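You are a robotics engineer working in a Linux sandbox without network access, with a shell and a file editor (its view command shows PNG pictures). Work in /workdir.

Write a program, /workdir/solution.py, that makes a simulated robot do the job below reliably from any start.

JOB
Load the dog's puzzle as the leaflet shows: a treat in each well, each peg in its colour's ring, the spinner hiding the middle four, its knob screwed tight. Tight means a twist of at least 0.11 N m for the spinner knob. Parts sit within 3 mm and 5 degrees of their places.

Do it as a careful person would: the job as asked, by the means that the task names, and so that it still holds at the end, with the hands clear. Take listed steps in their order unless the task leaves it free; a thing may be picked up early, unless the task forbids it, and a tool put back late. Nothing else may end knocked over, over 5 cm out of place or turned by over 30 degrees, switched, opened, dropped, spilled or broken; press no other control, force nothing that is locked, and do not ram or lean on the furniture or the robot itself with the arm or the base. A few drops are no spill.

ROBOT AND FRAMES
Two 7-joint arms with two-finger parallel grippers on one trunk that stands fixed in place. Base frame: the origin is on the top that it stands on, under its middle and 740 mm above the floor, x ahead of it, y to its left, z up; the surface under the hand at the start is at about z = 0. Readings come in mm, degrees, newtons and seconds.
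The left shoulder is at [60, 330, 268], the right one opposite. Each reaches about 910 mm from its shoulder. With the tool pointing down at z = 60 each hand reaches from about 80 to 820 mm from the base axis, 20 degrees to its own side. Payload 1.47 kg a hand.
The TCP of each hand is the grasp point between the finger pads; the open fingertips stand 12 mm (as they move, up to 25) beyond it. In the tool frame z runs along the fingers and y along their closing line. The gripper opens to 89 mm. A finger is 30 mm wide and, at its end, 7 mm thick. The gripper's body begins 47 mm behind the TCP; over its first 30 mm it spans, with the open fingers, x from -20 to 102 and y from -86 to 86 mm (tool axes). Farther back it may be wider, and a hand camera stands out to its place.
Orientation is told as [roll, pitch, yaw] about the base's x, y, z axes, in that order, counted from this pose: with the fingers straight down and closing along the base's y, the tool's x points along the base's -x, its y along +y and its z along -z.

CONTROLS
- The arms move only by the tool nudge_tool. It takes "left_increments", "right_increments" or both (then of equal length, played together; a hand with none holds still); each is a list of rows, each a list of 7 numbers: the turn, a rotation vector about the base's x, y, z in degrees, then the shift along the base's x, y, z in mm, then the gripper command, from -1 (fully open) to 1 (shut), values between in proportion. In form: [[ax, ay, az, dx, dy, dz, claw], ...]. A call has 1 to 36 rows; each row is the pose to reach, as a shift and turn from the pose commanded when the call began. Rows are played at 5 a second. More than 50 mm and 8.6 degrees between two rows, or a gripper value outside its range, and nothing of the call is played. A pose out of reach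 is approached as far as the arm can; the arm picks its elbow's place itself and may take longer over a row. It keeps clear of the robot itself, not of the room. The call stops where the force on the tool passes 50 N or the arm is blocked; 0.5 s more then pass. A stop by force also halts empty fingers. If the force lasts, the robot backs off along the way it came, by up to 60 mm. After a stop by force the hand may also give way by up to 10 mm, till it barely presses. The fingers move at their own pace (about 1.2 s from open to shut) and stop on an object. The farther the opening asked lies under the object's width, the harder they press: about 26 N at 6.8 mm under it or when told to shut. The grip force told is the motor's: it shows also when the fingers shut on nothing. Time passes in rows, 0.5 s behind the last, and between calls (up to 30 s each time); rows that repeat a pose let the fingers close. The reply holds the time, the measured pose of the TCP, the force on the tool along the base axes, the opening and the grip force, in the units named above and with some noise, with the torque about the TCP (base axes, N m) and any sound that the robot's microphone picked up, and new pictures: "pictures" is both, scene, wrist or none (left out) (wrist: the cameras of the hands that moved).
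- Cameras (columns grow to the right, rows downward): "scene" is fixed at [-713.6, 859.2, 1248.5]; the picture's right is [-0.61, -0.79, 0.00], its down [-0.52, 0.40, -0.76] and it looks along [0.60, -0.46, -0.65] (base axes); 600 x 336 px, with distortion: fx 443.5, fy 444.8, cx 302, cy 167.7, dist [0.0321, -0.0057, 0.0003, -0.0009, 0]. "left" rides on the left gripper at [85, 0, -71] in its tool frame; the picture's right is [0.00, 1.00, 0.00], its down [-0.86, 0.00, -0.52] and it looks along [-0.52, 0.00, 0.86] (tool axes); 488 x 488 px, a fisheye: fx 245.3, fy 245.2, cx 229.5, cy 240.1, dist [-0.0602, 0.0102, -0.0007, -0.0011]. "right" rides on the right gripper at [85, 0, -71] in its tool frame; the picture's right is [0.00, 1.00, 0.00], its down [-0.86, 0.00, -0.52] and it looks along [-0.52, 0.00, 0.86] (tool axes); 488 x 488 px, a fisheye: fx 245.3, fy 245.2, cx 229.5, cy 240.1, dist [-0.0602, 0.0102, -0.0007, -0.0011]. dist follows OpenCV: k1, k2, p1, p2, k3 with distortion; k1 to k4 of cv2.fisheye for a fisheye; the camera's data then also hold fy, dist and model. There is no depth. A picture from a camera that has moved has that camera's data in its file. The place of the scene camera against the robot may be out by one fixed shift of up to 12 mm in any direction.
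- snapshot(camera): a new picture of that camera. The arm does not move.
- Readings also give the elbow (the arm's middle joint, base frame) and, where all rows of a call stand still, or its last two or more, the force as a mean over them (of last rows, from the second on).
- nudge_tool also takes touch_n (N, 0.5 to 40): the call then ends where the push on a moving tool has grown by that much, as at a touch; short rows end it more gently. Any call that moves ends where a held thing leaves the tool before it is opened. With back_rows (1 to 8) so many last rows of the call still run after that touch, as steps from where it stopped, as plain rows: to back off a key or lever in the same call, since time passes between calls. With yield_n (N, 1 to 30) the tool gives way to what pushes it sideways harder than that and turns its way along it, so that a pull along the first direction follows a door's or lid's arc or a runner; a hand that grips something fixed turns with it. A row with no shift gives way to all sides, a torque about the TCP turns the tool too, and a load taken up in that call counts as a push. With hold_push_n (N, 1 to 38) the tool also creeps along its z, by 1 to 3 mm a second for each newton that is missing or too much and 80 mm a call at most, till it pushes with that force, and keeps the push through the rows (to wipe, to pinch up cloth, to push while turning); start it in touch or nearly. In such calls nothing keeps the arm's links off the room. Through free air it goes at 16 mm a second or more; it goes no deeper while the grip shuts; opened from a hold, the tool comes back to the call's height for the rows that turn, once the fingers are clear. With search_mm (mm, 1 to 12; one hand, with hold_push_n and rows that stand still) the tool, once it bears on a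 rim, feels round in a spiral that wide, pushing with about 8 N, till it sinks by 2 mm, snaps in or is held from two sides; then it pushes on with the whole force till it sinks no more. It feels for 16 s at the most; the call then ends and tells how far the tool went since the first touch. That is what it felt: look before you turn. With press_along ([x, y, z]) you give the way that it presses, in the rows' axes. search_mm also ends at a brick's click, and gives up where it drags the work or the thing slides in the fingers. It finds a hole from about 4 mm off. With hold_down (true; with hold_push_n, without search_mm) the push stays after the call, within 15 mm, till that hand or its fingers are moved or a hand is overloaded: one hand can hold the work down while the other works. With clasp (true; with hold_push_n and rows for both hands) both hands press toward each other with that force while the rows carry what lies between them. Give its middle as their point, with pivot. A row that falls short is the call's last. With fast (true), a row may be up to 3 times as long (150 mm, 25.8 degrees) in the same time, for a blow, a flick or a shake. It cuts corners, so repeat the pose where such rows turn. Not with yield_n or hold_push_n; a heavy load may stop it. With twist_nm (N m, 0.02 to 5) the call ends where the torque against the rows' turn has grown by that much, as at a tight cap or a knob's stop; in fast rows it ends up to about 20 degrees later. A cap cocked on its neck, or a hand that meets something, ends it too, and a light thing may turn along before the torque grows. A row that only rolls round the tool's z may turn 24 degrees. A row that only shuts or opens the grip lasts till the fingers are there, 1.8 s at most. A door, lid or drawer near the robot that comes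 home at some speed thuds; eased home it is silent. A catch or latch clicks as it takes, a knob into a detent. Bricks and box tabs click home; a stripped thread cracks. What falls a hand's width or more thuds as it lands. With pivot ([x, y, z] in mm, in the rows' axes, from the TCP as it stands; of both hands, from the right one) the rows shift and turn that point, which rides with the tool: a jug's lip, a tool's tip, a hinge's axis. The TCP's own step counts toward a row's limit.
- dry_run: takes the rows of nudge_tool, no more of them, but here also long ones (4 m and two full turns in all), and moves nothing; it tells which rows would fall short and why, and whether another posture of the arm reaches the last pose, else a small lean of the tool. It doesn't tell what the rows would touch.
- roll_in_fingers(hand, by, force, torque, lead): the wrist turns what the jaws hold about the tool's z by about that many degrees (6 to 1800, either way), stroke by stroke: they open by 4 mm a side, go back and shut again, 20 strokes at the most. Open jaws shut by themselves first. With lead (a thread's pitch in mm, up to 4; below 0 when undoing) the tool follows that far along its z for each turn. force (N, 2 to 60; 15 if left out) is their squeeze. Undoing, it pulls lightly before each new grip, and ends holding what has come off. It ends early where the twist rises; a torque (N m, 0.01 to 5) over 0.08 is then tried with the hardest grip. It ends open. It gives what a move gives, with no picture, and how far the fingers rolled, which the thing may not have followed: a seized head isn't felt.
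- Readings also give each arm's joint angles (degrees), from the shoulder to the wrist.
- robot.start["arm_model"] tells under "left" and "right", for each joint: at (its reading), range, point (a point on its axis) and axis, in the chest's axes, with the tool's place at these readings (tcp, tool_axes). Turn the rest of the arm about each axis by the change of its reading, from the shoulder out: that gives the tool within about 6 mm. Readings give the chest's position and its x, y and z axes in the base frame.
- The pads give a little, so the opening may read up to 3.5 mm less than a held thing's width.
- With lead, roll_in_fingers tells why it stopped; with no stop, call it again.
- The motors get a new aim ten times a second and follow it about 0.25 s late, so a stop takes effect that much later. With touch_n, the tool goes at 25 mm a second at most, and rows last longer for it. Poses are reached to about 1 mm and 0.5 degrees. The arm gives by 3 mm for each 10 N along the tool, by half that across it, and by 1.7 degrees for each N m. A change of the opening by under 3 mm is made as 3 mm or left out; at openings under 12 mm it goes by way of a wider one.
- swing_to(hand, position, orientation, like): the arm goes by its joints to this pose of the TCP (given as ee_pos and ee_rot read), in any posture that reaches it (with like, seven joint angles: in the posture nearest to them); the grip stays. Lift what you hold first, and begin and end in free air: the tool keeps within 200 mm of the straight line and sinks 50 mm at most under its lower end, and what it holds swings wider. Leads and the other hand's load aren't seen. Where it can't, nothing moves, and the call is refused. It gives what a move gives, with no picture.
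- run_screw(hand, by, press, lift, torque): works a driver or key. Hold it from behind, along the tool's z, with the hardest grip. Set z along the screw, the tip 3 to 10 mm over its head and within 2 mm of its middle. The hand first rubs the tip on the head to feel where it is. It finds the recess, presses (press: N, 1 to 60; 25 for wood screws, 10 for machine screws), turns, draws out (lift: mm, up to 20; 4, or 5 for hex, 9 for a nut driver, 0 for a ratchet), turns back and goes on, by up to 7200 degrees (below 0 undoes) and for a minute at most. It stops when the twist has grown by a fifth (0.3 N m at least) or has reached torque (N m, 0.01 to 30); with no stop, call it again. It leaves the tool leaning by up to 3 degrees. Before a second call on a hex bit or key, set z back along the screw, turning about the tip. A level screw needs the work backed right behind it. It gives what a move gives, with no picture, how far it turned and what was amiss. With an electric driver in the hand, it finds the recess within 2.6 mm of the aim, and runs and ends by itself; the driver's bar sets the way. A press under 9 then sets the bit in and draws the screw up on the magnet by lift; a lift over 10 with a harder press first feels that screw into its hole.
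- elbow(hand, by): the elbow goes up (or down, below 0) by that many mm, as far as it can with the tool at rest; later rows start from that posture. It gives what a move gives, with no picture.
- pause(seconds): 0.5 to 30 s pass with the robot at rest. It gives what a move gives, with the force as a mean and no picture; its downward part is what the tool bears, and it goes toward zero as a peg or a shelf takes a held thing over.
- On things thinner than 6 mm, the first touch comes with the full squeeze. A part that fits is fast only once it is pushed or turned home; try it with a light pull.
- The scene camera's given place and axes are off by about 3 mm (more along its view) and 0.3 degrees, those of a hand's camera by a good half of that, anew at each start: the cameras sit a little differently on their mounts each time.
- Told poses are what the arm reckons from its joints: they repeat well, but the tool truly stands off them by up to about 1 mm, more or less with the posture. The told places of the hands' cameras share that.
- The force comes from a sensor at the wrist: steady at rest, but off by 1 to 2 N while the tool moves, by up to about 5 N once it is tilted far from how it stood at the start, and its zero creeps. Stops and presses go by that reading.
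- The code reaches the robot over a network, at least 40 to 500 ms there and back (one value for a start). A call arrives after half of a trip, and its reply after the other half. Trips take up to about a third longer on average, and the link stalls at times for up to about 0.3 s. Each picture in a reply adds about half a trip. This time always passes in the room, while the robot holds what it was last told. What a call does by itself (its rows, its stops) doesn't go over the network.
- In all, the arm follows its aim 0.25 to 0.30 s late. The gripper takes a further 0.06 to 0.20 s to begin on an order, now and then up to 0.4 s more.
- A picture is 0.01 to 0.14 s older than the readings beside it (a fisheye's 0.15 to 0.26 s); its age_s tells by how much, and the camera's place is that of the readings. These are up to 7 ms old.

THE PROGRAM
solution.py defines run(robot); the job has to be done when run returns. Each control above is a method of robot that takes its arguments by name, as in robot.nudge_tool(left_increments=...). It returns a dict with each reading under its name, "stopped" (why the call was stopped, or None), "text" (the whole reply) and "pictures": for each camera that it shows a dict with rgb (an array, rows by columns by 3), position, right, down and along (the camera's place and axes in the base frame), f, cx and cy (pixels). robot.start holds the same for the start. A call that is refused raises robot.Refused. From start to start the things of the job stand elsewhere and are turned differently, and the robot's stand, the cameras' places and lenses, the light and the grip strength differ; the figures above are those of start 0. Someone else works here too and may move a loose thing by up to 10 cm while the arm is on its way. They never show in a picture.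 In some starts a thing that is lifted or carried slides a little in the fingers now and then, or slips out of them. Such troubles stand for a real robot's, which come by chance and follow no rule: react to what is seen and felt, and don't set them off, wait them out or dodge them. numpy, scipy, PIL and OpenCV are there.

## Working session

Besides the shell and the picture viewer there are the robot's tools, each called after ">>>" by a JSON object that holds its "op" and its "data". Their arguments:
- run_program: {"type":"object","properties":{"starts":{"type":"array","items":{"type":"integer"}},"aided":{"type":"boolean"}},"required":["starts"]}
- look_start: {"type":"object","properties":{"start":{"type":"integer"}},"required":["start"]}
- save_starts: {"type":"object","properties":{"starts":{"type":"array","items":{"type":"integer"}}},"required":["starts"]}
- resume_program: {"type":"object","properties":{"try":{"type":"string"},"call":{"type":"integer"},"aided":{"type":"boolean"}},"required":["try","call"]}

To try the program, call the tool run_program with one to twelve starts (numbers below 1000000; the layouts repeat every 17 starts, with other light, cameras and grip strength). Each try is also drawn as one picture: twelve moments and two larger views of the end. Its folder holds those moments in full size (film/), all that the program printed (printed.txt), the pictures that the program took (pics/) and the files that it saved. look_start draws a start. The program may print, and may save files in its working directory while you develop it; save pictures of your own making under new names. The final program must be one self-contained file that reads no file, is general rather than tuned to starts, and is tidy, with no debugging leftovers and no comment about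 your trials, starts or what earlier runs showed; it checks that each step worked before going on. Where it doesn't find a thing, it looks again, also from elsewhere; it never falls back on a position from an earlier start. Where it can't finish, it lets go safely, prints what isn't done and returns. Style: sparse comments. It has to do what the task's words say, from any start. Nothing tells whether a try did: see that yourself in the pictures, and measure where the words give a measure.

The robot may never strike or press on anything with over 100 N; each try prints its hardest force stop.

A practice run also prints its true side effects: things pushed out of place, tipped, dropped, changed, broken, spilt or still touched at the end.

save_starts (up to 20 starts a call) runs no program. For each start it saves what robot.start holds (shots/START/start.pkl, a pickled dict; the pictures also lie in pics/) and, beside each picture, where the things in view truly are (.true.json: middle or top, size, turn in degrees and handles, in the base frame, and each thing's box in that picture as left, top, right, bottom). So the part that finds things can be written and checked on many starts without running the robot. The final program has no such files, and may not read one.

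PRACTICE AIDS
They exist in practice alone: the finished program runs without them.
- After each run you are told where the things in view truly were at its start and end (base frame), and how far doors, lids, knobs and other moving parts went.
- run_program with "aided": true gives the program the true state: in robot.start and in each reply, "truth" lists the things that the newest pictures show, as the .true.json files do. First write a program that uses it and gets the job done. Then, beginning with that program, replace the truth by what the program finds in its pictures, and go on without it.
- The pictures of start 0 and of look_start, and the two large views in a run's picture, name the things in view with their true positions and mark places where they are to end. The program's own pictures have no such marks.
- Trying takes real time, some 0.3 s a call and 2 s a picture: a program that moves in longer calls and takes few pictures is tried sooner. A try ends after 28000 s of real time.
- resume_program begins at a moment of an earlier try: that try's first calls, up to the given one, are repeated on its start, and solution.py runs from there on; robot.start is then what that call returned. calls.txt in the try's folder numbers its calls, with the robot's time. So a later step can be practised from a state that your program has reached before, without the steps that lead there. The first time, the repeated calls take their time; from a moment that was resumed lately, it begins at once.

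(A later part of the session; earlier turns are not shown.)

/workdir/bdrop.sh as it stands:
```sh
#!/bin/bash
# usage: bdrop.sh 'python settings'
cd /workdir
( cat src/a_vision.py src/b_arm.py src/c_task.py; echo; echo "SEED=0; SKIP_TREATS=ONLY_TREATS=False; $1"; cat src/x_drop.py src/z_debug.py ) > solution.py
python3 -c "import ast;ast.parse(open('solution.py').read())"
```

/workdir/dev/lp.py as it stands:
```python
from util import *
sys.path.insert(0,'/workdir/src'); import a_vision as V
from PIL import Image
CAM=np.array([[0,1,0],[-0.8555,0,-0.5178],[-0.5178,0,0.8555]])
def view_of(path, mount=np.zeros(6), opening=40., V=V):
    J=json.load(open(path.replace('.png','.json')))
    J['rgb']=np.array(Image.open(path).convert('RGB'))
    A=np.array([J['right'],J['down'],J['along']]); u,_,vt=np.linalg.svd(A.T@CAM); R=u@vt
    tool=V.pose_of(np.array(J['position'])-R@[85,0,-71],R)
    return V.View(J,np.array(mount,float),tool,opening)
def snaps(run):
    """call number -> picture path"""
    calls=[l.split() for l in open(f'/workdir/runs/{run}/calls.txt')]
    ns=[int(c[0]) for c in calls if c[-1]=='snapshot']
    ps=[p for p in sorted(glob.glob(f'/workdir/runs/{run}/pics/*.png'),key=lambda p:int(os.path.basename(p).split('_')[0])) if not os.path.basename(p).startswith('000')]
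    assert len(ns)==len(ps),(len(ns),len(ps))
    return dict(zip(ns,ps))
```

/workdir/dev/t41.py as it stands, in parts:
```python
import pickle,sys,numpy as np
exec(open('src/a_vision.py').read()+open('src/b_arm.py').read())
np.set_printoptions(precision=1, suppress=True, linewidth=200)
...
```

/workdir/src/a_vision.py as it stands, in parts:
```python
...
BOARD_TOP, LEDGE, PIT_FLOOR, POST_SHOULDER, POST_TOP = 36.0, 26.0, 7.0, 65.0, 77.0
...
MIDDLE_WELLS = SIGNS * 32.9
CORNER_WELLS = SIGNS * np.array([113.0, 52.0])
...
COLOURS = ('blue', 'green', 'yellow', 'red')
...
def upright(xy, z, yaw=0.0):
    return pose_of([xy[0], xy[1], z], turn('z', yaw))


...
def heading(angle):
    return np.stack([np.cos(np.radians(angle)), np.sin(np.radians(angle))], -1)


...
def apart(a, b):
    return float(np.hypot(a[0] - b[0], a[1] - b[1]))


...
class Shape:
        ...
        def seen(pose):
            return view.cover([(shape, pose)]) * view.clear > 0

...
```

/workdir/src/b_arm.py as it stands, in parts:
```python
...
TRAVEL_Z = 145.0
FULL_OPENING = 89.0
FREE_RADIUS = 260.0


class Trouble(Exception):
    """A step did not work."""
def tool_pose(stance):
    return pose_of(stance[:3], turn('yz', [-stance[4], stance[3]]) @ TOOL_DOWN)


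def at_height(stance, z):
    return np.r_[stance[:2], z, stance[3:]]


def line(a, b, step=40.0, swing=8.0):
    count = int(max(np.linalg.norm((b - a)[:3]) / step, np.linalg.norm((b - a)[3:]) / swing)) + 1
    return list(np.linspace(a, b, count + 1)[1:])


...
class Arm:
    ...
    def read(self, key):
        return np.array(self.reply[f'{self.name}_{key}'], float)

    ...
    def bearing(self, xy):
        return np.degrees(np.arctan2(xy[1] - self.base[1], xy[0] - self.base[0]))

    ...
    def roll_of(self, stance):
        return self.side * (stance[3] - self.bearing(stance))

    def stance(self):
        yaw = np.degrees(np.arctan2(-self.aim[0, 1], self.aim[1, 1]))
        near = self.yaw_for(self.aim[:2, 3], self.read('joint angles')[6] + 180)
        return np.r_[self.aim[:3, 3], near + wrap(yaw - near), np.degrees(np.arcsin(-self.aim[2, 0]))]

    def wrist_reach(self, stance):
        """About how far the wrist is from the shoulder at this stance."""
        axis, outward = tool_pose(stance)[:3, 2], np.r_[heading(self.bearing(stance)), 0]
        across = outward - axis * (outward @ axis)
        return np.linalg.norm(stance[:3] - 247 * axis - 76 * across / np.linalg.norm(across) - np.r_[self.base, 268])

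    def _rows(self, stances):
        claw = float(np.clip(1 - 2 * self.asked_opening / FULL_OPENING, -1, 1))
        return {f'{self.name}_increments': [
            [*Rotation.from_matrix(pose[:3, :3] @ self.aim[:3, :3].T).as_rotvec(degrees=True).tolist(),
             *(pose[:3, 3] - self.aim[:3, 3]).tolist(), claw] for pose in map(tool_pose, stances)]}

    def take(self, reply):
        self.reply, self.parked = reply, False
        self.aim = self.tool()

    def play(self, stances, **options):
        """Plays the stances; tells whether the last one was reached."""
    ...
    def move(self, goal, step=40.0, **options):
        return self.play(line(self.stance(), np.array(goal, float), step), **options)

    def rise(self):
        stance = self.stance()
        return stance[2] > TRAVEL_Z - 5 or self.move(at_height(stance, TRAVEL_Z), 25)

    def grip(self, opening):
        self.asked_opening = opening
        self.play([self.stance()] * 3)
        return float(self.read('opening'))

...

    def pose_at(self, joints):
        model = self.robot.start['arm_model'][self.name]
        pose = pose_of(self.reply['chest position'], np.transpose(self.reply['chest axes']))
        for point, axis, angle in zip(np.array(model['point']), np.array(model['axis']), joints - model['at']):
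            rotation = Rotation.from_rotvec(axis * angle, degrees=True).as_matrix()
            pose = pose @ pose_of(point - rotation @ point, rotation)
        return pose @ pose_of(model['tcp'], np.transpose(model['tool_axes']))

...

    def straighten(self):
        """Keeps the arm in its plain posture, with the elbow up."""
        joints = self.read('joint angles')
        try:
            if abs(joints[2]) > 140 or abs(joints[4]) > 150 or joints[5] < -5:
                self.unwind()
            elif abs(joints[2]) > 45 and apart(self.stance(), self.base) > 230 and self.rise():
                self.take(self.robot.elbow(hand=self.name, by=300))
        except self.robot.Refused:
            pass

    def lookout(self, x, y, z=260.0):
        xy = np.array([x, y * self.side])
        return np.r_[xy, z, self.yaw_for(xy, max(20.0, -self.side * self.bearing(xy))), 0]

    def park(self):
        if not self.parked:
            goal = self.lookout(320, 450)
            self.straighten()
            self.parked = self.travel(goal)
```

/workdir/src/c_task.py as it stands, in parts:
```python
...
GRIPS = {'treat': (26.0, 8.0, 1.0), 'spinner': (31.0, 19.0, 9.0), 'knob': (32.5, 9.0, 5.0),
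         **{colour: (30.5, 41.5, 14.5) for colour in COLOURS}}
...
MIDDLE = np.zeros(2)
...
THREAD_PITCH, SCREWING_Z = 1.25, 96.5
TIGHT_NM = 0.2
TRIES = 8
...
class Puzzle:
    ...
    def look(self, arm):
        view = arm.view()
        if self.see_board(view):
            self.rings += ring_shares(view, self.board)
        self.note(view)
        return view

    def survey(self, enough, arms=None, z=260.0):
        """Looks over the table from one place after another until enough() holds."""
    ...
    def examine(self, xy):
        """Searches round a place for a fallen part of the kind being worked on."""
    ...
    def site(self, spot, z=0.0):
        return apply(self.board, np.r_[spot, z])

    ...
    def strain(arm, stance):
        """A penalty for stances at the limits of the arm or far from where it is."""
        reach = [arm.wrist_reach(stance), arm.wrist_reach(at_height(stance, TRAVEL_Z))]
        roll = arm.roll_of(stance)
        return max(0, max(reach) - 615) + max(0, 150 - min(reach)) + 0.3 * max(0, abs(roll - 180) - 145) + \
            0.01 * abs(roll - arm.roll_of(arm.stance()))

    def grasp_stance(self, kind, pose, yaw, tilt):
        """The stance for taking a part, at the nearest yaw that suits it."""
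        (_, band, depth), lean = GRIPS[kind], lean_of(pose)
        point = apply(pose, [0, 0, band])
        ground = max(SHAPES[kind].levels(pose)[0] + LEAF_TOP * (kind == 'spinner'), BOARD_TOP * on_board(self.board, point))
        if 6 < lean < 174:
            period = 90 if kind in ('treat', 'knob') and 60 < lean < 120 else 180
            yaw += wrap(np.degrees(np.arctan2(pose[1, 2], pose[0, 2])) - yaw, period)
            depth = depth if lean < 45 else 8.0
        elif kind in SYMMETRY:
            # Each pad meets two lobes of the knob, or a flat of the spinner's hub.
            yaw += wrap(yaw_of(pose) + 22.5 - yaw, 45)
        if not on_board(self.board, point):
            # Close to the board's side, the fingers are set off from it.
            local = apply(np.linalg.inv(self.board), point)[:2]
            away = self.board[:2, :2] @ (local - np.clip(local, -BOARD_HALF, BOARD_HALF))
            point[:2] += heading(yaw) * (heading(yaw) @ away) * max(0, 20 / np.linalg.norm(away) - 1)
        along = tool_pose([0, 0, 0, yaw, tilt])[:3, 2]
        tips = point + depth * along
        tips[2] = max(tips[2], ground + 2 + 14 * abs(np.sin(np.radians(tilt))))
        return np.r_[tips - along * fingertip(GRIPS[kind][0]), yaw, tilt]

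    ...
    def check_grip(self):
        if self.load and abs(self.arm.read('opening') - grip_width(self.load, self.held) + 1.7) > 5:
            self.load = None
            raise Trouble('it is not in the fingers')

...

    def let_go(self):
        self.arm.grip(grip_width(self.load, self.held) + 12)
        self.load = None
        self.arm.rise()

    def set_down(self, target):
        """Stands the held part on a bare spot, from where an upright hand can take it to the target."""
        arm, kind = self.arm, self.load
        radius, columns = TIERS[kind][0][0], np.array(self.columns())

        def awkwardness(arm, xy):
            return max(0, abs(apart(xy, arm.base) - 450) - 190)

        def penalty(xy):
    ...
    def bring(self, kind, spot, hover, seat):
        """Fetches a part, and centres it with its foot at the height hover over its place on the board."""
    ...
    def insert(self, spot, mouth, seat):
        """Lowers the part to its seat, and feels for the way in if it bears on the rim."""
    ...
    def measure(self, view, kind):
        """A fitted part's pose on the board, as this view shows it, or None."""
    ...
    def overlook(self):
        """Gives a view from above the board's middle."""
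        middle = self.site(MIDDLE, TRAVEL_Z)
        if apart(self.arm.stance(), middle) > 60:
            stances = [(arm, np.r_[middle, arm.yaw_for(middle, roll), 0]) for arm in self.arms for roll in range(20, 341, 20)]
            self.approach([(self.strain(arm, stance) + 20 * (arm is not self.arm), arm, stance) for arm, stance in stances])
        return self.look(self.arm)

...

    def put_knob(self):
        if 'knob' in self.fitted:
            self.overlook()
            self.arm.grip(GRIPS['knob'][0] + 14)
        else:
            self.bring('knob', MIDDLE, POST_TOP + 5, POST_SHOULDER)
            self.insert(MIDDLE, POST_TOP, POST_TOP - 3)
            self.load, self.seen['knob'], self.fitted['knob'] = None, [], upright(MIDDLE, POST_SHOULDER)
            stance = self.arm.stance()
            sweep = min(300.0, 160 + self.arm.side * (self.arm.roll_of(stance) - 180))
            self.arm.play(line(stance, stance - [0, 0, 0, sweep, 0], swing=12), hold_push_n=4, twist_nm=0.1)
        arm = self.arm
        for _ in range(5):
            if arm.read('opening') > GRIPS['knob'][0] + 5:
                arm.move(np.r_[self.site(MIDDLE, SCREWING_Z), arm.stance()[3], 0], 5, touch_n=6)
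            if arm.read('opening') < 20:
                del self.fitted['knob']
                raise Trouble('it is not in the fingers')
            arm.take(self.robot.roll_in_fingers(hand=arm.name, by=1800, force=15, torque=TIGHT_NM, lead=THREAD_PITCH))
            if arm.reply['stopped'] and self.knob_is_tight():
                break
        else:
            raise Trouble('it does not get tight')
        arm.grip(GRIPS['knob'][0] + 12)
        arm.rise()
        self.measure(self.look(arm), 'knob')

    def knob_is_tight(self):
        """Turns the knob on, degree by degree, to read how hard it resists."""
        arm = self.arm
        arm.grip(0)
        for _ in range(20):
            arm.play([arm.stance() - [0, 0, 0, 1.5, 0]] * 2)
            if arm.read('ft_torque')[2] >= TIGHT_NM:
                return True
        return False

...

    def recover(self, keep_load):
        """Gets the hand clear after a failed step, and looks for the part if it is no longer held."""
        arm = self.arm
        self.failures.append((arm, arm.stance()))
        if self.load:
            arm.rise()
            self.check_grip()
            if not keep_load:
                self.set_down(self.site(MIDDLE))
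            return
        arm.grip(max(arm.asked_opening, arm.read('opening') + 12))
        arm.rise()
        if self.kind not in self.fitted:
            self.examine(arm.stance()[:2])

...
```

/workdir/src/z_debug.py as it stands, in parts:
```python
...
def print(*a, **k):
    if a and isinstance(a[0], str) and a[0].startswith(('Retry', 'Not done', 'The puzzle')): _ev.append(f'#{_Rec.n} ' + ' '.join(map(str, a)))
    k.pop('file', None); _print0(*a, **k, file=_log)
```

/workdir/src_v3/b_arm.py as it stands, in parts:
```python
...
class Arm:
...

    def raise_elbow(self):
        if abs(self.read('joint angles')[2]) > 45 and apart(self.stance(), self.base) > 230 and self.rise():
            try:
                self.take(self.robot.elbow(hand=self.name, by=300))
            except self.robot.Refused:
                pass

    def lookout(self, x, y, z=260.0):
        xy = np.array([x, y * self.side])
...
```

```bash
cd /workdir; python3 - <<'E'
p='src/b_arm.py'; t=open(p).read()
old=t[t.index("    def pose_at(self"):t.index("    def lookout(")]
new='''    def raise_elbow(self):
        if abs(self.read('joint angles')[2]) > 45 and apart(self.stance(), self.base) > 230 and self.rise():
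            try:
                self.take(self.robot.elbow(hand=self.name, by=300))
            except self.robot.Refused:
                pass

'''
t=t.replace(old,new).replace('straighten','raise_elbow')
old=t[t.index("    def wrist_reach(self"):t.index("    def _rows(")]
new='''    def wrist(self, stance):
        """About how far the wrist is from the shoulder at this stance, and how far the hand bends down from the forearm."""
        axis, outward = tool_pose(stance)[:3, 2], np.r_[heading(self.bearing(stance)), 0]
        across = outward - axis * (outward @ axis)
        span = stance[:3] - 247 * axis - 76 * across / np.linalg.norm(across) - np.r_[self.base, 268]
        reach = np.linalg.norm(span)
        forearm = np.arctan2(span[2], span @ outward) - np.arccos(np.clip((reach ** 2 + FOREARM ** 2 - UPPER_ARM ** 2) / (2 * reach * FOREARM), -1, 1))
        return reach, np.degrees(forearm - np.arctan2(axis[2], axis @ outward))

'''
t=t.replace(old,new).replace("FREE_RADIUS = 260.0\n","FREE_RADIUS = 260.0\nUPPER_ARM, FOREARM = 298.0, 351.0\n")
open(p,'w').write(t)
p='src/c_task.py'; t=open(p).read(); t=t.replace('straighten','raise_elbow'); open(p,'w').write(t)
E
cat > dev/t42.py <<'E'
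import pickle,sys,glob,numpy as np
exec(open('src/a_vision.py').read()+open('src/b_arm.py').read())
np.set_printoptions(precision=1, suppress=True, linewidth=200)
rows=[]
for f in sorted(glob.glob('runs/010*/log.pkl')+glob.glob('runs/01[3-6]*/log.pkl')):
    log=pickle.load(open(f,'rb'))
    class R: start=log[0][2]
    for h in ('left','right'):
        a=Arm(R,h); prev=None
        for i,(n,k,r) in enumerate(log):
            if isinstance(r,dict) and 'left_joint angles' in r:
                a.take(r); j=a.read('joint angles'); s=a.stance()
                if j[5]<-3 and prev is not None and prev[0][5]>0: print(f[5:-8],h,i,prev[0],'bend',np.round(prev[1],0),prev[2],'->',j,np.round(a.wrist(s)[1]))
                prev=(j,a.wrist(s)[1],s)
                if j[5]>0 and abs(j[4])<60: rows.append((f[5:8]=='010',j[5],a.wrist(s)[1],s[4]))
rows=np.array(rows); d=rows[:,1]-rows[:,2]
print(np.percentile(d,[0,1,10,50,90,99,100]), np.percentile(rows[rows[:,0]>0,2],[0,0.1,1,5,50]))
E
python3 dev/t42.py
```

```text
013_start2 left 210 [  93.   -48.2  -66.9  169.3   43.3    7.5 -107.5] bend -21.0 [306.5  60.2 144.7  90.5 -55.1] -> [ 118.2  -67.2 -105.   165.3   34.2  -14.4 -126.1] -54.0
013_start3 left 64 [ 47.   11.8 -26.8 117.7  19.9  79.4  20.9] bend 87.0 [395.1 131.8 145.3 190.   29.9] -> [ 92.4 -38.3 -82.4 177.5  -6.4 -30.9 -47.1] -33.0
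013_start3 left 234 [ 71.3 -13.8  -2.9 171.9  27.4   2.2 -32.2] bend 14.0 [206.9  34.4  66.3 106.7 -20. ] -> [128.3  -7.2 -59.6 171.2  29.4  -8.6 -35.9] 4.0
015_start4 left 279 [ 64.5  -2.9   3.4 135.    0.3  47.9 134.8] bend 61.0 [217.5 -59.1 144.3 247.1  -0. ] -> [  0.2 -40.3  62.9 163.7 -63.3 -21.   93.2] -9.0
016_start0 left 142 [  90.6  -17.8  -25.7  174.  -137.1   29.6  150.1] bend -56.0 [192.4  57.1  55.1 134.2 -45. ] -> [  29.6  -47.1   27.3  172.7 -114.   -12.2  131.1] 1.0
016_start3 left 115 [ 31.7  -8.4  33.8 139.2   6.5  47.9 130. ] bend 60.0 [222.8 -33.2 144.9 249.2   0.1] -> [ 73.2 -11.4   1.5 172.9  18.3 -27.2  -7.8] -14.0
016_start3 left 127 [  29.9   -3.9   36.1  135.1    3.2   48.  -107.3] bend 61.0 [228.7 -54.1 145.2   8.9  -0.1] -> [107.3 -13.9 -39.3 171.4  12.4 -26.3 -18.2] -14.0
016_start3 left 341 [ 46.3  17.5  19.  112.7  27.2  60.6  62.3] bend 62.0 [ 187.8 -155.8  144.6  193.    29.8] -> [ 80.2   9.3  -4.2 160.5  -1.1 -44.8   1.1] -32.0
[-13.4 -12.9 -12.7  -9.8   2.4  26.3  55.3] [28.1 30.  36.3 42.9 85.9]
```

```bash
cd /workdir; python3 - <<'E'
p='src/c_task.py'; t=open(p).read()
old=t[t.index("        reach = [arm.wrist_reach(stance)"):t.index("    def grasp_stance(")]
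new='''        reach, bend = np.transpose([arm.wrist(stance), arm.wrist(at_height(stance, TRAVEL_Z))])
        roll = arm.roll_of(stance)
        return max(0, max(reach) - 615) + max(0, 150 - min(reach)) + 3 * max(0, 27 - min(bend)) + \\
            0.3 * max(0, abs(roll - 180) - 145) + 0.01 * abs(roll - arm.roll_of(arm.stance()))

'''
t=t.replace(old,new); open(p,'w').write(t)
E
grep -n wrist_reach src/*.py; sed -n '/^#14[89]/,/^#165/p' runs/016_start0/log.txt | cut -c1-220; python3 dev/show.py 016_start0 152 155 2>&1 | tail -2; cat dev/show.py
```

```text
#148 t300.3 l raise_elbow<approach<hover_over<pick<fetch<bring {'by': 300} p[205.7, 44.5, 144.6] r[-0.2, 0.1, -17.7] F[0.6, 0.3, 0.1] T0.01 w88.8/0.2 J3=112.3  left hand out of reach, approached as far as the arm can: ro
#150 t305.2 l travel<approach<hover_over<pick<fetch  p[298.9, 359.5, 145.4] r[0.2, -30.0, 69.2] F[0.3, 2.2, 0.2] T-0.03 w50.2/0.1 J3=65.7 
#152 t306.4 l move<pick<fetch<bring<put_treat  p[296.2, 359.3, 90.1] r[0.3, -30.0, 69.2] F[0.4, 2.2, 0.2] T-0.04 w50.2/0.0 J3=77.0 
#153 t308.3 l move<pick<fetch<bring<put_treat {'touch_n': 6} p[296.9, 359.3, 60.9] r[0.2, -30.0, 69.7] F[0.6, 2.1, 0.4] T0.0 w50.2/0.0 J3=84.3 
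   fit pick treat [301.4  370.82   2.99] yaw 0.0 lean 0.0 d[ 0.26  0.74 -1.01] m0.46
   fit pick treat [301.4  370.82   4.  ] yaw 0.0 lean 0.0 d[0. 0. 0.] m0.00
Retrying: not where it was
#155 t309.8 l grip<recover<_work  p[296.8, 359.3, 61.0] r[0.2, -30.0, 69.7] F[0.5, 2.2, 0.4] T-0.01 w62.0/0.2 J3=84.2 
#156 t311.2 l move<rise<recover  p[296.7, 358.3, 145.7] r[0.1, -30.0, 69.7] F[0.5, 2.3, 0.1] T-0.02 w62.0/0.1 J3=65.4 
#157 t312.5 l raise_elbow<look_round<examine<_examine<recover {'by': 300} p[296.9, 358.2, 145.3] r[0.1, -30.0, 69.7] F[0.7, 2.1, 0.5] T0.0 w62.0/0.0 J3=68.1  left hand out of reach, approached as far as the arm can: row 
#158 t317.9 l travel<look_round<examine<_examine<recover  p[328.0, 362.9, 144.8] r[-0.1, 0.0, -53.1] F[0.4, 0.3, 0.2] T0.01 w88.8/0.0 J3=45.2 
   fit refine board [249.43  41.37  -0.24] yaw -49.5 lean 0.0 d[-2.32  1.2  -0.24] m0.95
#160 t326.1 l travel<look_round<examine<_examine<recover  p[328.0, 362.6, 145.1] r[-0.1, 0.1, 174.0] F[0.6, 0.3, 0.2] T0.01 w88.8/0.1 J3=72.7 
#161 t327.3 l travel<look_round<examine<_examine<recover  p[327.3, 362.3, 145.1] r[-0.1, 0.1, -173.1] F[0.7, 0.1, 0.1] T0.0 w88.8/0.1 J3=72.3 
   fit refine board [250.22  41.7   -0.11] yaw -49.6 lean 0.0 d[ 0.81  0.35 -0.11] m0.95
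#163 t332.3 l travel<look_round<examine<_examine<recover  p[327.8, 362.3, 145.1] r[0.1, 0.0, 66.9] F[0.4, 0.3, 0.2] T0.0 w88.8/0.1 J3=75.5 
   fit refine board [250.21  41.7    0.  ] yaw -49.6 lean 0.0 d[0. 0. 0.] m0.00
   fit examine treat [223.5  333.61   4.  ] yaw -0.0 lean 0.0 d[-0.21  0.18 -0.  ] m0.94
   fit examine treat [279.74 315.95   4.  ] yaw -0.0 lean 0.0 d[-0.2   0.18 -0.  ] m0.91
   fit examine treat [257.77 342.34   4.  ] yaw -0.0 lean 0.0 d[-0.15  0.17 -0.  ] m0.91
   fit examine treat [247.1  388.27   4.  ] yaw -0.0 lean 0.0 d[-0.06  0.15 -0.  ] m0.92
   fit examine treat [262.74 444.06   4.  ] yaw -0.0 lean 0.0 d[-0.17  0.25 -0.  ] m0.87
Retrying: EXAMINED treat stray None truth []
#165 t334.4 l raise_elbow<approach<hover_over<pick<fetch<bring {'by': 300} p[327.8, 362.3, 145.2] r[0.1, 0.0, 66.9] F[0.4, 0.4, 0.4] T0.01 w88.8/0.1 J3=74.7  left hand out of reach, approached as far as the arm can: row 
"""usage: show.py run call call ... -> /tmp/m.png"""
from lp import *
S=snaps(sys.argv[1]); ns=[min(S,key=lambda k:abs(k-int(a))) for a in sys.argv[2:]]
ims=[]
for n in ns:
    im=np.array(Image.open(S[n]).convert('RGB')); cv2.putText(im,f'#{n}',(4,18),0,.6,(255,255,0),2); ims.append(im)
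mont(ims,min(len(ims),3 if len(ims)<7 else 4),'/tmp/m.png',1 if len(ims)>2 else 1.6)
```

```bash
cd /workdir; for d in runs/010_start* runs/009_start*; do echo $d $(grep "fit measure knob" $d/log.txt | awk '{print}' | sed 's/.*knob //; s/yaw.*m/m/' | tr '\n' ' ') $(grep -c roll_in $d/log.txt); done; grep -h "put_knob\|knob_is" runs/010_start20/log.txt | cut -c1-330 | tail -22
```

```text
runs/010_start16
runs/010_start17
runs/010_start18
runs/010_start19
runs/010_start20
runs/010_start21
runs/010_start22
runs/010_start23
runs/010_start24
runs/010_start25
runs/010_start26
runs/010_start27
runs/009_start10
runs/009_start11
runs/009_start12
runs/009_start13
runs/009_start15
runs/009_start2
runs/009_start3
runs/009_start4
runs/009_start5
runs/009_start6
runs/009_start7
runs/009_start8grep: runs/010_start16/log.txt: No such file or directory
grep: runs/010_start16/log.txt: No such file or directory
grep: runs/010_start17/log.txt: No such file or directory
grep: runs/010_start17/log.txt: No such file or directory
grep: runs/010_start18/log.txt: No such file or directory
grep: runs/010_start18/log.txt: No such file or directory
grep: runs/010_start19/log.txt: No such file or directory
grep: runs/010_start19/log.txt: No such file or directory
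grep: runs/010_start20/log.txt: No such file or directory
grep: runs/010_start20/log.txt: No such file or directory
grep: runs/010_start21/log.txt: No such file or directory
grep: runs/010_start21/log.txt: No such file or directory
grep: runs/010_start22/log.txt: No such file or directory
grep: runs/010_start22/log.txt: No such file or directory
grep: runs/010_start23/log.txt: No such file or directory
grep: runs/010_start23/log.txt: No such file or directory
grep: runs/010_start24/log.txt: No such file or directory
grep: runs/010_start24/log.txt: No such file or directory
grep: runs/010_start25/log.txt: No such file or directory
grep: runs/010_start25/log.txt: No such file or directory
grep: runs/010_start26/log.txt: No such file or directory
grep: runs/010_start26/log.txt: No such file or directory
grep: runs/010_start27/log.txt: No such file or directory
grep: runs/010_start27/log.txt: No such file or directory
grep: runs/009_start10/log.txt: No such file or directory
grep: runs/009_start10/log.txt: No such file or directory
grep: runs/009_start11/log.txt: No such file or directory
grep: runs/009_start11/log.txt: No such file or directory
grep: runs/009_start12/log.txt: No such file or directory
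grep: runs/009_start12/log.txt: No such file or directory
grep: runs/009_start13/log.txt: No such file or directory
grep: runs/009_start13/log.txt: No such file or directory
grep: runs/009_start15/log.txt: No such file or directory
grep: runs/009_start15/log.txt: No such file or directory
grep: runs/009_start2/log.txt: No such file or directory
grep: runs/009_start2/log.txt: No such file or directory
grep: runs/009_start3/log.txt: No such file or directory
grep: runs/009_start3/log.txt: No such file or directory
grep: runs/009_start4/log.txt: No such file or directory
grep: runs/009_start4/log.txt: No such file or directory
grep: runs/009_start5/log.txt: No such file or directory
grep: runs/009_start5/log.txt: No such file or directory
grep: runs/009_start6/log.txt: No such file or directory
grep: runs/009_start6/log.txt: No such file or directory
grep: runs/009_start7/log.txt: No such file or directory
grep: runs/009_start7/log.txt: No such file or directory
grep: runs/009_start8/log.txt: No such file or directory
grep: runs/009_start8/log.txt: No such file or directory
grep: runs/010_start20/log.txt: No such file or directory
```

```bash
cd /workdir; ls runs/010_start20; for d in runs/010_start* ; do echo $d $(grep "fit measure knob" $d/printed.txt | sed 's/.*knob \[ *[-0-9.]* *[-0-9.]* *//; s/\] yaw.*m/ m/' | tr '\n' ' ') n=$(grep -c "'by': 1800" $d/printed.txt); done; grep -h "put_knob\|knob_is" runs/010_start20/printed.txt | cut -c1-330 | tail -16
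```

```text
calls.txt
film
film.png
log.pkl
pics
printed.txt
solution.py
runs/010_start16 n=3
runs/010_start17 n=0
runs/010_start18 n=3
runs/010_start19 n=0
runs/010_start20 n=3
runs/010_start21 n=3
runs/010_start22 n=3
runs/010_start23 n=3
runs/010_start24 n=3
runs/010_start25 n=3
runs/010_start26 n=3
runs/010_start27 n=3
#115 t201.3 r move<pick<bring<put_knob  p[463.5, -328.5, 89.5] r[0.0, -0.1, -61.5] F[0.2, 0.1, 0.7] T0.01 w54.7/0.0 J3=-18.9 
#116 t203.6 r move<pick<bring<put_knob {'touch_n': 6} p[464.6, -328.2, 55.5] r[0.0, -0.1, -61.5] F[0.3, 0.4, 0.7] T0.01 w54.7/0.1 J3=-18.2 
#118 t206.6 r pick<bring<put_knob {'touch_n': 5} p[464.0, -327.6, 28.9] r[0.0, -0.1, -46.1] F[0.3, -0.1, 0.8] T0.01 w46.0/0.0 J3=-15.4 
#119 t208.4 r grip<pick<bring<put_knob  p[463.8, -327.5, 28.7] r[0.1, -0.1, -46.1] F[0.2, -0.2, 1.0] T0.01 w31.5/20.9 J3=-15.4 
#120 t210.3 r move<rise<pick<bring<put_knob  p[463.7, -327.9, 145.0] r[0.0, -0.1, -46.0] F[-0.2, 0.3, 0.3] T-0.01 w31.5/20.6 J3=-16.1 
#122 t213.8 r travel<approach<bring<put_knob  p[269.3, -74.8, 144.6] r[0.2, 0.0, 10.7] F[0.2, -0.1, 0.6] T0.01 w31.5/20.4 J3=5.6 
#124 t216.0 r align<bring<put_knob  p[269.5, -77.2, 110.9] r[0.2, 0.0, 10.6] F[0.0, 0.0, 0.8] T0.0 w31.5/21.0 J3=5.6 
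#126 t218.8 r lower<insert<put_knob {'touch_n': 4} p[268.9, -77.0, 101.1] r[0.2, 0.0, 10.6] F[0.3, 0.4, 1.2] T0.01 w31.5/20.9 J3=5.8 stopped in row 5 (right hand): the force on the tool changed by as much as was asked; the 
#127 t224.9 r put_knob {'hold_push_n': 4, 'twist_nm': 0.1} p[269.2, -77.3, 100.2] r[-0.2, 0.1, 70.2] F[1.2, -2.4, 5.0] T0.03 w31.5/20.6 J3=52.8 
#128 t288.4 r put_knob<<module> {'by': 1800, 'force': 15, 'torque': 0.2, 'lead': 1.25} p[269.8, -76.8, 98.2] r[0.6, 0.3, 29.6] F[0.3, -0.1, 0.4] T0.0 w46.7/0.0 J3=59.9  fingers rolled: 940.0 strokes: 6
#129 t351.9 r put_knob<<module> {'by': 1800, 'force': 15, 'torque': 0.2, 'lead': 1.25} p[269.8, -76.5, 95.7] r[-0.2, -0.3, 29.5] F[0.1, -0.2, 0.4] T0.01 w46.7/0.0 J3=61.9  fingers rolled: 900.0 strokes: 6
#130 t374.5 r put_knob<<module> {'by': 1800, 'force': 15, 'torque': 0.2, 'lead': 1.25} p[270.1, -76.5, 95.5] r[0.2, 0.2, -174.8] F[0.2, 0.3, 0.2] T0.0 w46.0/0.0 J3=32.9 the twist at the wrist rose to the torque asked for fingers rolled: 10.0 strokes: 2
#131 t376.3 r grip<knob_is_tight<put_knob  p[270.1, -76.5, 95.5] r[0.2, 0.2, -174.8] F[0.3, 0.3, 0.4] T0.01 w30.8/20.9 J3=32.9 
#132 t377.6 r knob_is_tight<put_knob  p[270.1, -76.5, 95.5] r[0.2, 0.2, -175.8] F[0.2, 0.0, 0.5] T0.2 w30.8/21.0 J3=33.1 
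#133 t379.4 r grip<let_go<put_knob  p[270.1, -76.5, 95.5] r[0.2, 0.2, -176.3] F[0.1, 0.3, 0.3] T0.0 w44.1/0.1 J3=33.2 
#134 t380.7 r move<rise<let_go<put_knob  p[269.2, -77.4, 144.5] r[-0.4, 0.3, -176.2] F[0.3, 0.1, 0.1] T0.0 w44.1/0.0 J3=29.8 
```

```bash
cd /workdir; python3 - <<'E'
p='src/c_task.py'; t=open(p).read()
old=t[t.index("    def put_knob(self):"):t.index("    def knob_is_tight(self):")]
new='''    def put_knob(self):
        if 'knob' in self.fitted:
            self.overlook()
            self.arm.grip(GRIPS['knob'][0] + 14)
        else:
            self.bring('knob', MIDDLE, POST_TOP + 5, POST_SHOULDER)
            self.insert(MIDDLE, POST_TOP, POST_TOP - 3)
            self.load, self.seen['knob'], self.fitted['knob'] = None, [], upright(MIDDLE, POST_SHOULDER)
            stance = self.arm.stance()
            sweep = min(300.0, 160 + self.arm.side * (self.arm.roll_of(stance) - 180))
            self.arm.play(line(stance, stance - [0, 0, 0, sweep, 0], swing=12), hold_push_n=4, twist_nm=0.1)
        if not any(self.turn_knob(1800, TIGHT_NM) and self.knob_is_tight() for _ in range(5)):
            raise Trouble('the knob does not get tight')
        self.open_and_rise()
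        pose = self.measure(self.look(self.arm), 'knob')
        if pose is not None and pose[2, 3] > POST_SHOULDER + 4.5:
            self.turn_knob(-400, 2 * TIGHT_NM)
            raise Trouble('the knob jams on its thread')

    def turn_knob(self, angle, torque):
        """Rolls the knob on its post; tells whether it came to a stop."""
        arm = self.arm
        if arm.read('opening') > GRIPS['knob'][0] + 5:
            arm.move(np.r_[self.site(MIDDLE, SCREWING_Z), arm.stance()[3], 0], 5, touch_n=6)
            arm.grip(0)
        if abs(arm.read('opening') - GRIPS['knob'][0]) > 6:
            del self.fitted['knob']
            raise Trouble('the knob is not on its post')
        arm.take(self.robot.roll_in_fingers(hand=arm.name, by=angle, force=15, torque=torque, lead=THREAD_PITCH * np.sign(angle).item()))
        return bool(arm.reply['stopped'])

'''
t=t.replace(old,new)
old=t[t.index("    def recover(self"):]
new='''    def open_and_rise(self):
        self.arm.grip(self.arm.read('opening') + 13)
        self.load = None
        self.arm.rise()

    def recover(self, keep_load):
        """Gets the hand clear after a failed step, and looks for the part if it is no longer held."""
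        arm = self.arm
        self.failures.append((arm, arm.stance()))
        if self.load:
            arm.rise()
            self.check_grip()
            if not keep_load:
                self.set_down(self.site(MIDDLE))
            return
        self.open_and_rise()
        if self.board is not None and self.kind not in self.fitted:
            self.examine(arm.stance()[:2])

    def attempt(self, step, *arguments):
        for count in range(TRIES):
            try:
                if count:
                    self.recover(keep_load=count % 2)
                step(*arguments)
                return True
            except (Trouble, self.robot.Refused, ValueError, cv2.error) as trouble:
                print(f'Retrying: {trouble}')
        return False

    def find_board(self):
        for arm in self.arms:
            self.look(arm)
        self.survey(lambda: self.board is not None and len(self.seen['treat']) >= 6 and all(self.seen.values()))
        for z in (190.0, 330.0):
            self.survey(lambda: self.board is not None, z=z)
        if self.board is None:
            raise Trouble('the board is not found')

    def withdraw(self):
        """Stands down what is still held, and takes both hands clear."""
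        if self.load:
            try:
                self.set_down(self.site(MIDDLE))
            except Trouble:
                self.arm.move(at_height(self.arm.stance(), 20), 5, touch_n=3)
        if self.load or self.arm.stance()[2] < TRAVEL_Z - 5:
            self.open_and_rise()
        for arm in self.arms:
            arm.park()

    def work(self):
        """Does the steps in their order; gives the names of those that are left undone."""
        steps = [('finding the board', self.find_board)] + \\
                [('a treat in a middle well', self.put_treat, well) for well in MIDDLE_WELLS] + \\
                [('the spinner', self.put_on, 'spinner', MIDDLE, POST_TOP, BOARD_TOP), ('the knob', self.put_knob),
                 ('the turn of the spinner', self.square_spinner)] + \\
                [('a treat in a corner well', self.put_treat, well) for well in CORNER_WELLS] + \\
                [(f'the {colour} peg', self.put_peg, colour) for colour in COLOURS] + \\
                [('the turn of the spinner', self.square_spinner)]
        while steps and self.attempt(*steps[0][1:]):
            steps.pop(0)
        return [step[0] for step in steps]


def run(robot):
    puzzle = Puzzle(robot)
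    undone = puzzle.work()
    try:
        puzzle.withdraw()
    except robot.Refused:
        undone.append('taking the hands clear')
    print('Not done: ' + ', '.join(undone) if undone else 'The puzzle is loaded.')
'''
t=t.replace(old,new)
old=t[t.index("    def let_go(self):"):t.index("    def set_down(")]
t=t.replace(old,'''    def let_go(self):
        self.arm.grip(self.arm.read('opening') + 13.5)
        self.load = None
        self.arm.rise()

''')
old=t[t.index("    def open_and_rise(self):"):t.index("    def recover(")]
t=t.replace(old,'').replace('open_and_rise','let_go')
open(p,'w').write(t)
E
grep -n "let_go" src/c_task.py; grep -n "claw = " src/b_arm.py
./bdrop.sh "SKIP_TREATS=True; SEED=1; PLAN=[('spinner','air-table'),('spinner','air-board'),('spinner','none'),('knob','air-table'),('knob','air-board'),('knob','none'),('peg','air-table'),('peg','air-board'),('peg','none'),('peg','air-board'),('peg','none'),('peg','air-wall'),('peg','none'),('peg','side-table')]"
```

```text
377:    def let_go(self):
410:                self.let_go()
479:        self.let_go()
536:        self.let_go()
597:        self.let_go()
637:        self.let_go()
669:            self.let_go()
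77:        claw = float(np.clip(1 - 2 * self.asked_opening / FULL_OPENING, -1, 1))
```

>>> {"op": "run_program", "data": {"starts": [3,5], "aided": true}}

```text
start 3: the program ran to its end; ended at 1146 s after 600 calls; force stops 0; side effects: none; picture: runs/020_start3/film.png
truly, at the start (base frame, mm): dog puzzle board middle [270.0, -77.0, 39.0], turned 16.0 degrees; dog treat middle [294.0, 360.0, 12.0], turned -92.0 degrees; dog treat middle [288.0, 305.0, 12.0], turned -92.0 degrees; dog treat middle [289.0, 247.0, 12.0], turned -92.0 degrees; dog treat middle [283.0, 188.0, 12.0], turned -92.0 degrees; dog treat middle [352.0, 356.0, 12.0], turned -92.0 degrees; dog treat middle [346.0, 301.0, 12.0], turned -92.0 degrees; dog treat middle [347.0, 245.0, 12.0], turned -92.0 degrees; dog treat middle [342.0, 187.0, 12.0], turned -92.0 degrees; puzzle peg middle [450.0, -262.0, 26.0], turned 14.0 degrees; puzzle peg middle [526.0, -256.0, 26.0], turned 127.0 degrees; puzzle peg middle [363.0, -270.0, 26.0], turned 96.0 degrees; puzzle peg middle [225.0, -348.0, 26.0], turned 124.0 degrees; clover spinner middle [487.0, 225.0, 14.0], turned -169.0 degrees; spinner knob middle [465.0, -328.0, 10.0], turned -70.0 degrees; leaflet middle [684.0, -65.0, 133.0], turned -90.0 degrees
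truly, at the end (base frame, mm): dog puzzle board middle [270.0, -77.0, 39.0], turned 16.0 degrees; dog treat middle [293.0, 360.0, 12.0], turned -95.0 degrees; dog treat middle [284.0, 305.0, 12.0], turned -95.0 degrees; dog treat middle [284.0, 247.0, 12.0], turned -95.0 degrees; dog treat middle [275.0, 188.0, 12.0], turned -95.0 degrees; dog treat middle [350.0, 353.0, 12.0], turned -95.0 degrees; dog treat middle [342.0, 299.0, 12.0], turned -95.0 degrees; dog treat middle [340.0, 243.0, 12.0], turned -95.0 degrees; dog treat middle [332.0, 197.0, 12.0], turned -93.0 degrees; puzzle peg middle [147.0, -57.0, 52.0], turned -178.0 degrees; puzzle peg middle [364.0, 4.0, 52.0], turned -42.0 degrees; puzzle peg middle [176.0, -159.0, 52.0], turned 155.0 degrees; puzzle peg middle [393.0, -96.0, 52.0], turned -165.0 degrees; clover spinner middle [270.0, -77.0, 50.0], turned -164.0 degrees; spinner knob middle [270.0, -77.0, 75.0], turned 25.0 degrees; treat tin middle [312.0, 272.0, 5.0], turned -95.0 degrees
#29 HARNESS let spinner go, air-table at [442. 136.]
#36 EXAMINED spinner stray (array([442.9, 135.2,  18.9]), 0) truth [([445, 135, 19], 4)]
#54 HARNESS let spinner go, air-board at [205. -79.]
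#61 EXAMINED spinner stray None truth [([206, -80, 50], 0)]
#104 EXAMINED spinner stray (array([206.7, -78.1,  49.5]), 0) truth [([206, -80, 50], 0)]
#146 HARNESS let knob go, air-table at [314. 107.]
#153 EXAMINED knob stray None truth [([315, 107, 10], 0)]
#174 HARNESS let knob go, air-board at [395. -35.]
#181 EXAMINED knob stray (array([396.3, -36. ,  44.8]), 0) truth [([396, -37, 46], 0)]
#237 HARNESS let blue go, air-table at [370. 120.]
#244 EXAMINED blue stray (array([353.9, 154.6,  21. ]), 95) truth [([353, 154, 21], 95)]
#267 EXAMINED blue stray None truth [([400, 136, 26], 0)]
#288 HARNESS let blue go, air-board at [392. -44.]
#295 EXAMINED blue stray (array([391.9, -43.2,  61.8]), 0) truth [([393, -43, 62], 0)]
#336 HARNESS let green go, air-board at [393. -19.]
#344 EXAMINED green stray (array([393.4, -17.6,  62. ]), 0) truth [([393, -18, 62], 0), ([393, -96, 52], 0)]
#383 HARNESS let yellow go, air-wall at [385.  72.]
#391 EXAMINED yellow stray (array([336.3, 119.2,  19.7]), 103) truth [([335, 118, 20], 103), ([393, -96, 52], 
#399 the fingers met something
#407 EXAMINED yellow stray (array([335.9, 118.7,  19.5]), 103) truth [([335, 118, 20], 103)]
#414 the fingers met something
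#422 EXAMINED yellow stray (array([335.7, 118.7,  19.8]), 103) truth [([335, 118, 20], 103)]
#429 the fingers met something
#437 EXAMINED yellow stray (array([335.7, 118.8,  20. ]), 104) truth [([335, 118, 20], 103)]
#444 the fingers met something
#452 EXAMINED yellow stray (array([336.1, 118.6,  19.5]), 103) truth [([335, 118, 20], 103)]
#478 EXAMINED yellow stray (array([326.7, 113.9,  19.5]), 104) truth [([326, 113, 20], 104), ([393, -96, 52], 
#502 EXAMINED yellow stray None truth [([292, 103, 26], 0)]
#543 HARNESS let red go, side-table at [ 417. -198.]
#551 EXAMINED red stray (array([ 430.6, -221. ,   19.4]), 104) truth [([430, -222, 19], 104), ([393, -96, 52],
#576 EXAMINED red stray None truth [([439, -237, 26], 0), ([393, -96, 52], 0)]
#600 The puzzle is loaded.

start 5: the program ran to its end; ended at 1110 s after 540 calls; force stops 0; side effects: none; picture: runs/020_start5/film.png
truly, at the start (base frame, mm): dog puzzle board middle [331.0, 81.0, 39.0], turned -5.0 degrees; dog treat middle [216.0, 467.0, 12.0], turned -77.0 degrees; dog treat middle [225.0, 412.0, 12.0], turned -77.0 degrees; dog treat middle [241.0, 356.0, 12.0], turned -77.0 degrees; dog treat middle [251.0, 298.0, 12.0], turned -77.0 degrees; dog treat middle [273.0, 478.0, 12.0], turned -77.0 degrees; dog treat middle [282.0, 423.0, 12.0], turned -77.0 degrees; dog treat middle [297.0, 370.0, 12.0], turned -77.0 degrees; dog treat middle [308.0, 313.0, 12.0], turned -77.0 degrees; puzzle peg middle [399.0, -355.0, 26.0], turned 53.0 degrees; puzzle peg middle [425.0, -123.0, 26.0], turned 133.0 degrees; puzzle peg middle [338.0, -100.0, 26.0], turned -146.0 degrees; puzzle peg middle [313.0, -298.0, 26.0], turned -120.0 degrees; clover spinner middle [472.0, 392.0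, 14.0], turned 132.0 degrees; spinner knob middle [527.0, -155.0, 10.0], turned 127.0 degrees; treat tin middle [262.0, 389.0, 5.0], turned -77.0 degrees
truly, at the end (base frame, mm): dog puzzle board middle [331.0, 81.0, 39.0], turned -5.0 degrees; dog treat middle [216.0, 467.0, 12.0], turned -77.0 degrees; dog treat middle [225.0, 412.0, 12.0], turned -77.0 degrees; dog treat middle [241.0, 356.0, 12.0], turned -77.0 degrees; dog treat middle [251.0, 298.0, 12.0], turned -77.0 degrees; dog treat middle [273.0, 478.0, 12.0], turned -77.0 degrees; dog treat middle [282.0, 423.0, 12.0], turned -77.0 degrees; dog treat middle [297.0, 370.0, 12.0], turned -77.0 degrees; dog treat middle [308.0, 313.0, 12.0], turned -77.0 degrees; puzzle peg middle [223.0, 142.0, 52.0], turned -130.0 degrees; puzzle peg middle [448.0, 124.0, 52.0], turned -174.0 degrees; puzzle peg middle [215.0, 38.0, 52.0], turned 17.0 degrees; puzzle peg middle [439.0, 20.0, 52.0], turned -38.0 degrees; clover spinner middle [331.0, 80.0, 50.0], turned 85.0 degrees; spinner knob middle [331.0, 81.0, 75.0], turned -132.0 degrees; treat tin middle [262.0, 389.0, 5.0], turned -77.0 degrees
#28 HARNESS let spinner go, air-table at [190. -67.]
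#35 EXAMINED spinner stray (array([189. , -69.8,  32.4]), 15) truth [([189, -70, 33], 15)]
#57 EXAMINED spinner stray None truth [([160, -120, 14], 0)]
#76 HARNESS let spinner go, air-board at [408.  63.]
#83 EXAMINED spinner stray (array([408.6,  64. ,  49.6]), 0) truth [([409, 64, 50], 0)]
#120 HARNESS let knob go, air-table at [192. -77.]
#127 EXAMINED knob stray None truth [([193, -76, 10], 0)]
#152 HARNESS let knob go, air-board at [460.  81.]
#159 EXAMINED knob stray (array([460.1,  80.9,  44.8]), 0) truth [([460, 81, 46], 0)]
#224 HARNESS let blue go, air-table at [222. -72.]
#232 EXAMINED blue stray (array([160.1, -41.6,  20.2]), 103) truth [([425, -123, 26], 0), ([338, -100, 26], 0)
#258 EXAMINED blue stray (array([125.4, -93. ,  19.8]), 104) truth [([338, -100, 26], 0), ([126, -92, 19], 104
#292 EXAMINED blue stray None truth [([338, -100, 26], 0), ([174, -73, 26], 0)]
#311 HARNESS let blue go, air-board at [462.  56.]
#318 EXAMINED blue stray (array([461.8,  55.8,  61.4]), 0) truth [([425, -123, 26], 0), ([338, -100, 26], 0), 
#358 HARNESS let green go, air-board at [204.  87.]
#365 EXAMINED green stray (array([200.9,  87.5,  61.2]), 0) truth [([201, 86, 62], 0)]
#404 HARNESS let yellow go, air-wall at [258. -24.]
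#412 EXAMINED yellow stray (array([279. , -59. ,  19.6]), 104) truth [([279, -61, 20], 103), ([215, 38, 52], 0
#439 EXAMINED yellow stray None truth [([285, -80, 26], 0), ([215, 38, 52], 0), ([439, 20, 52], 0)]
#486 HARNESS let red go, side-table at [272. -83.]
#494 EXAMINED red stray (array([296.1, -93.4,  18.7]), 104) truth [([296, -95, 20], 104), ([215, 38, 52], 0), 
#516 EXAMINED red stray None truth [([323, -106, 26], 0), ([215, 38, 52], 0), ([439, 20, 52], 0)]
#540 The puzzle is loaded.
```

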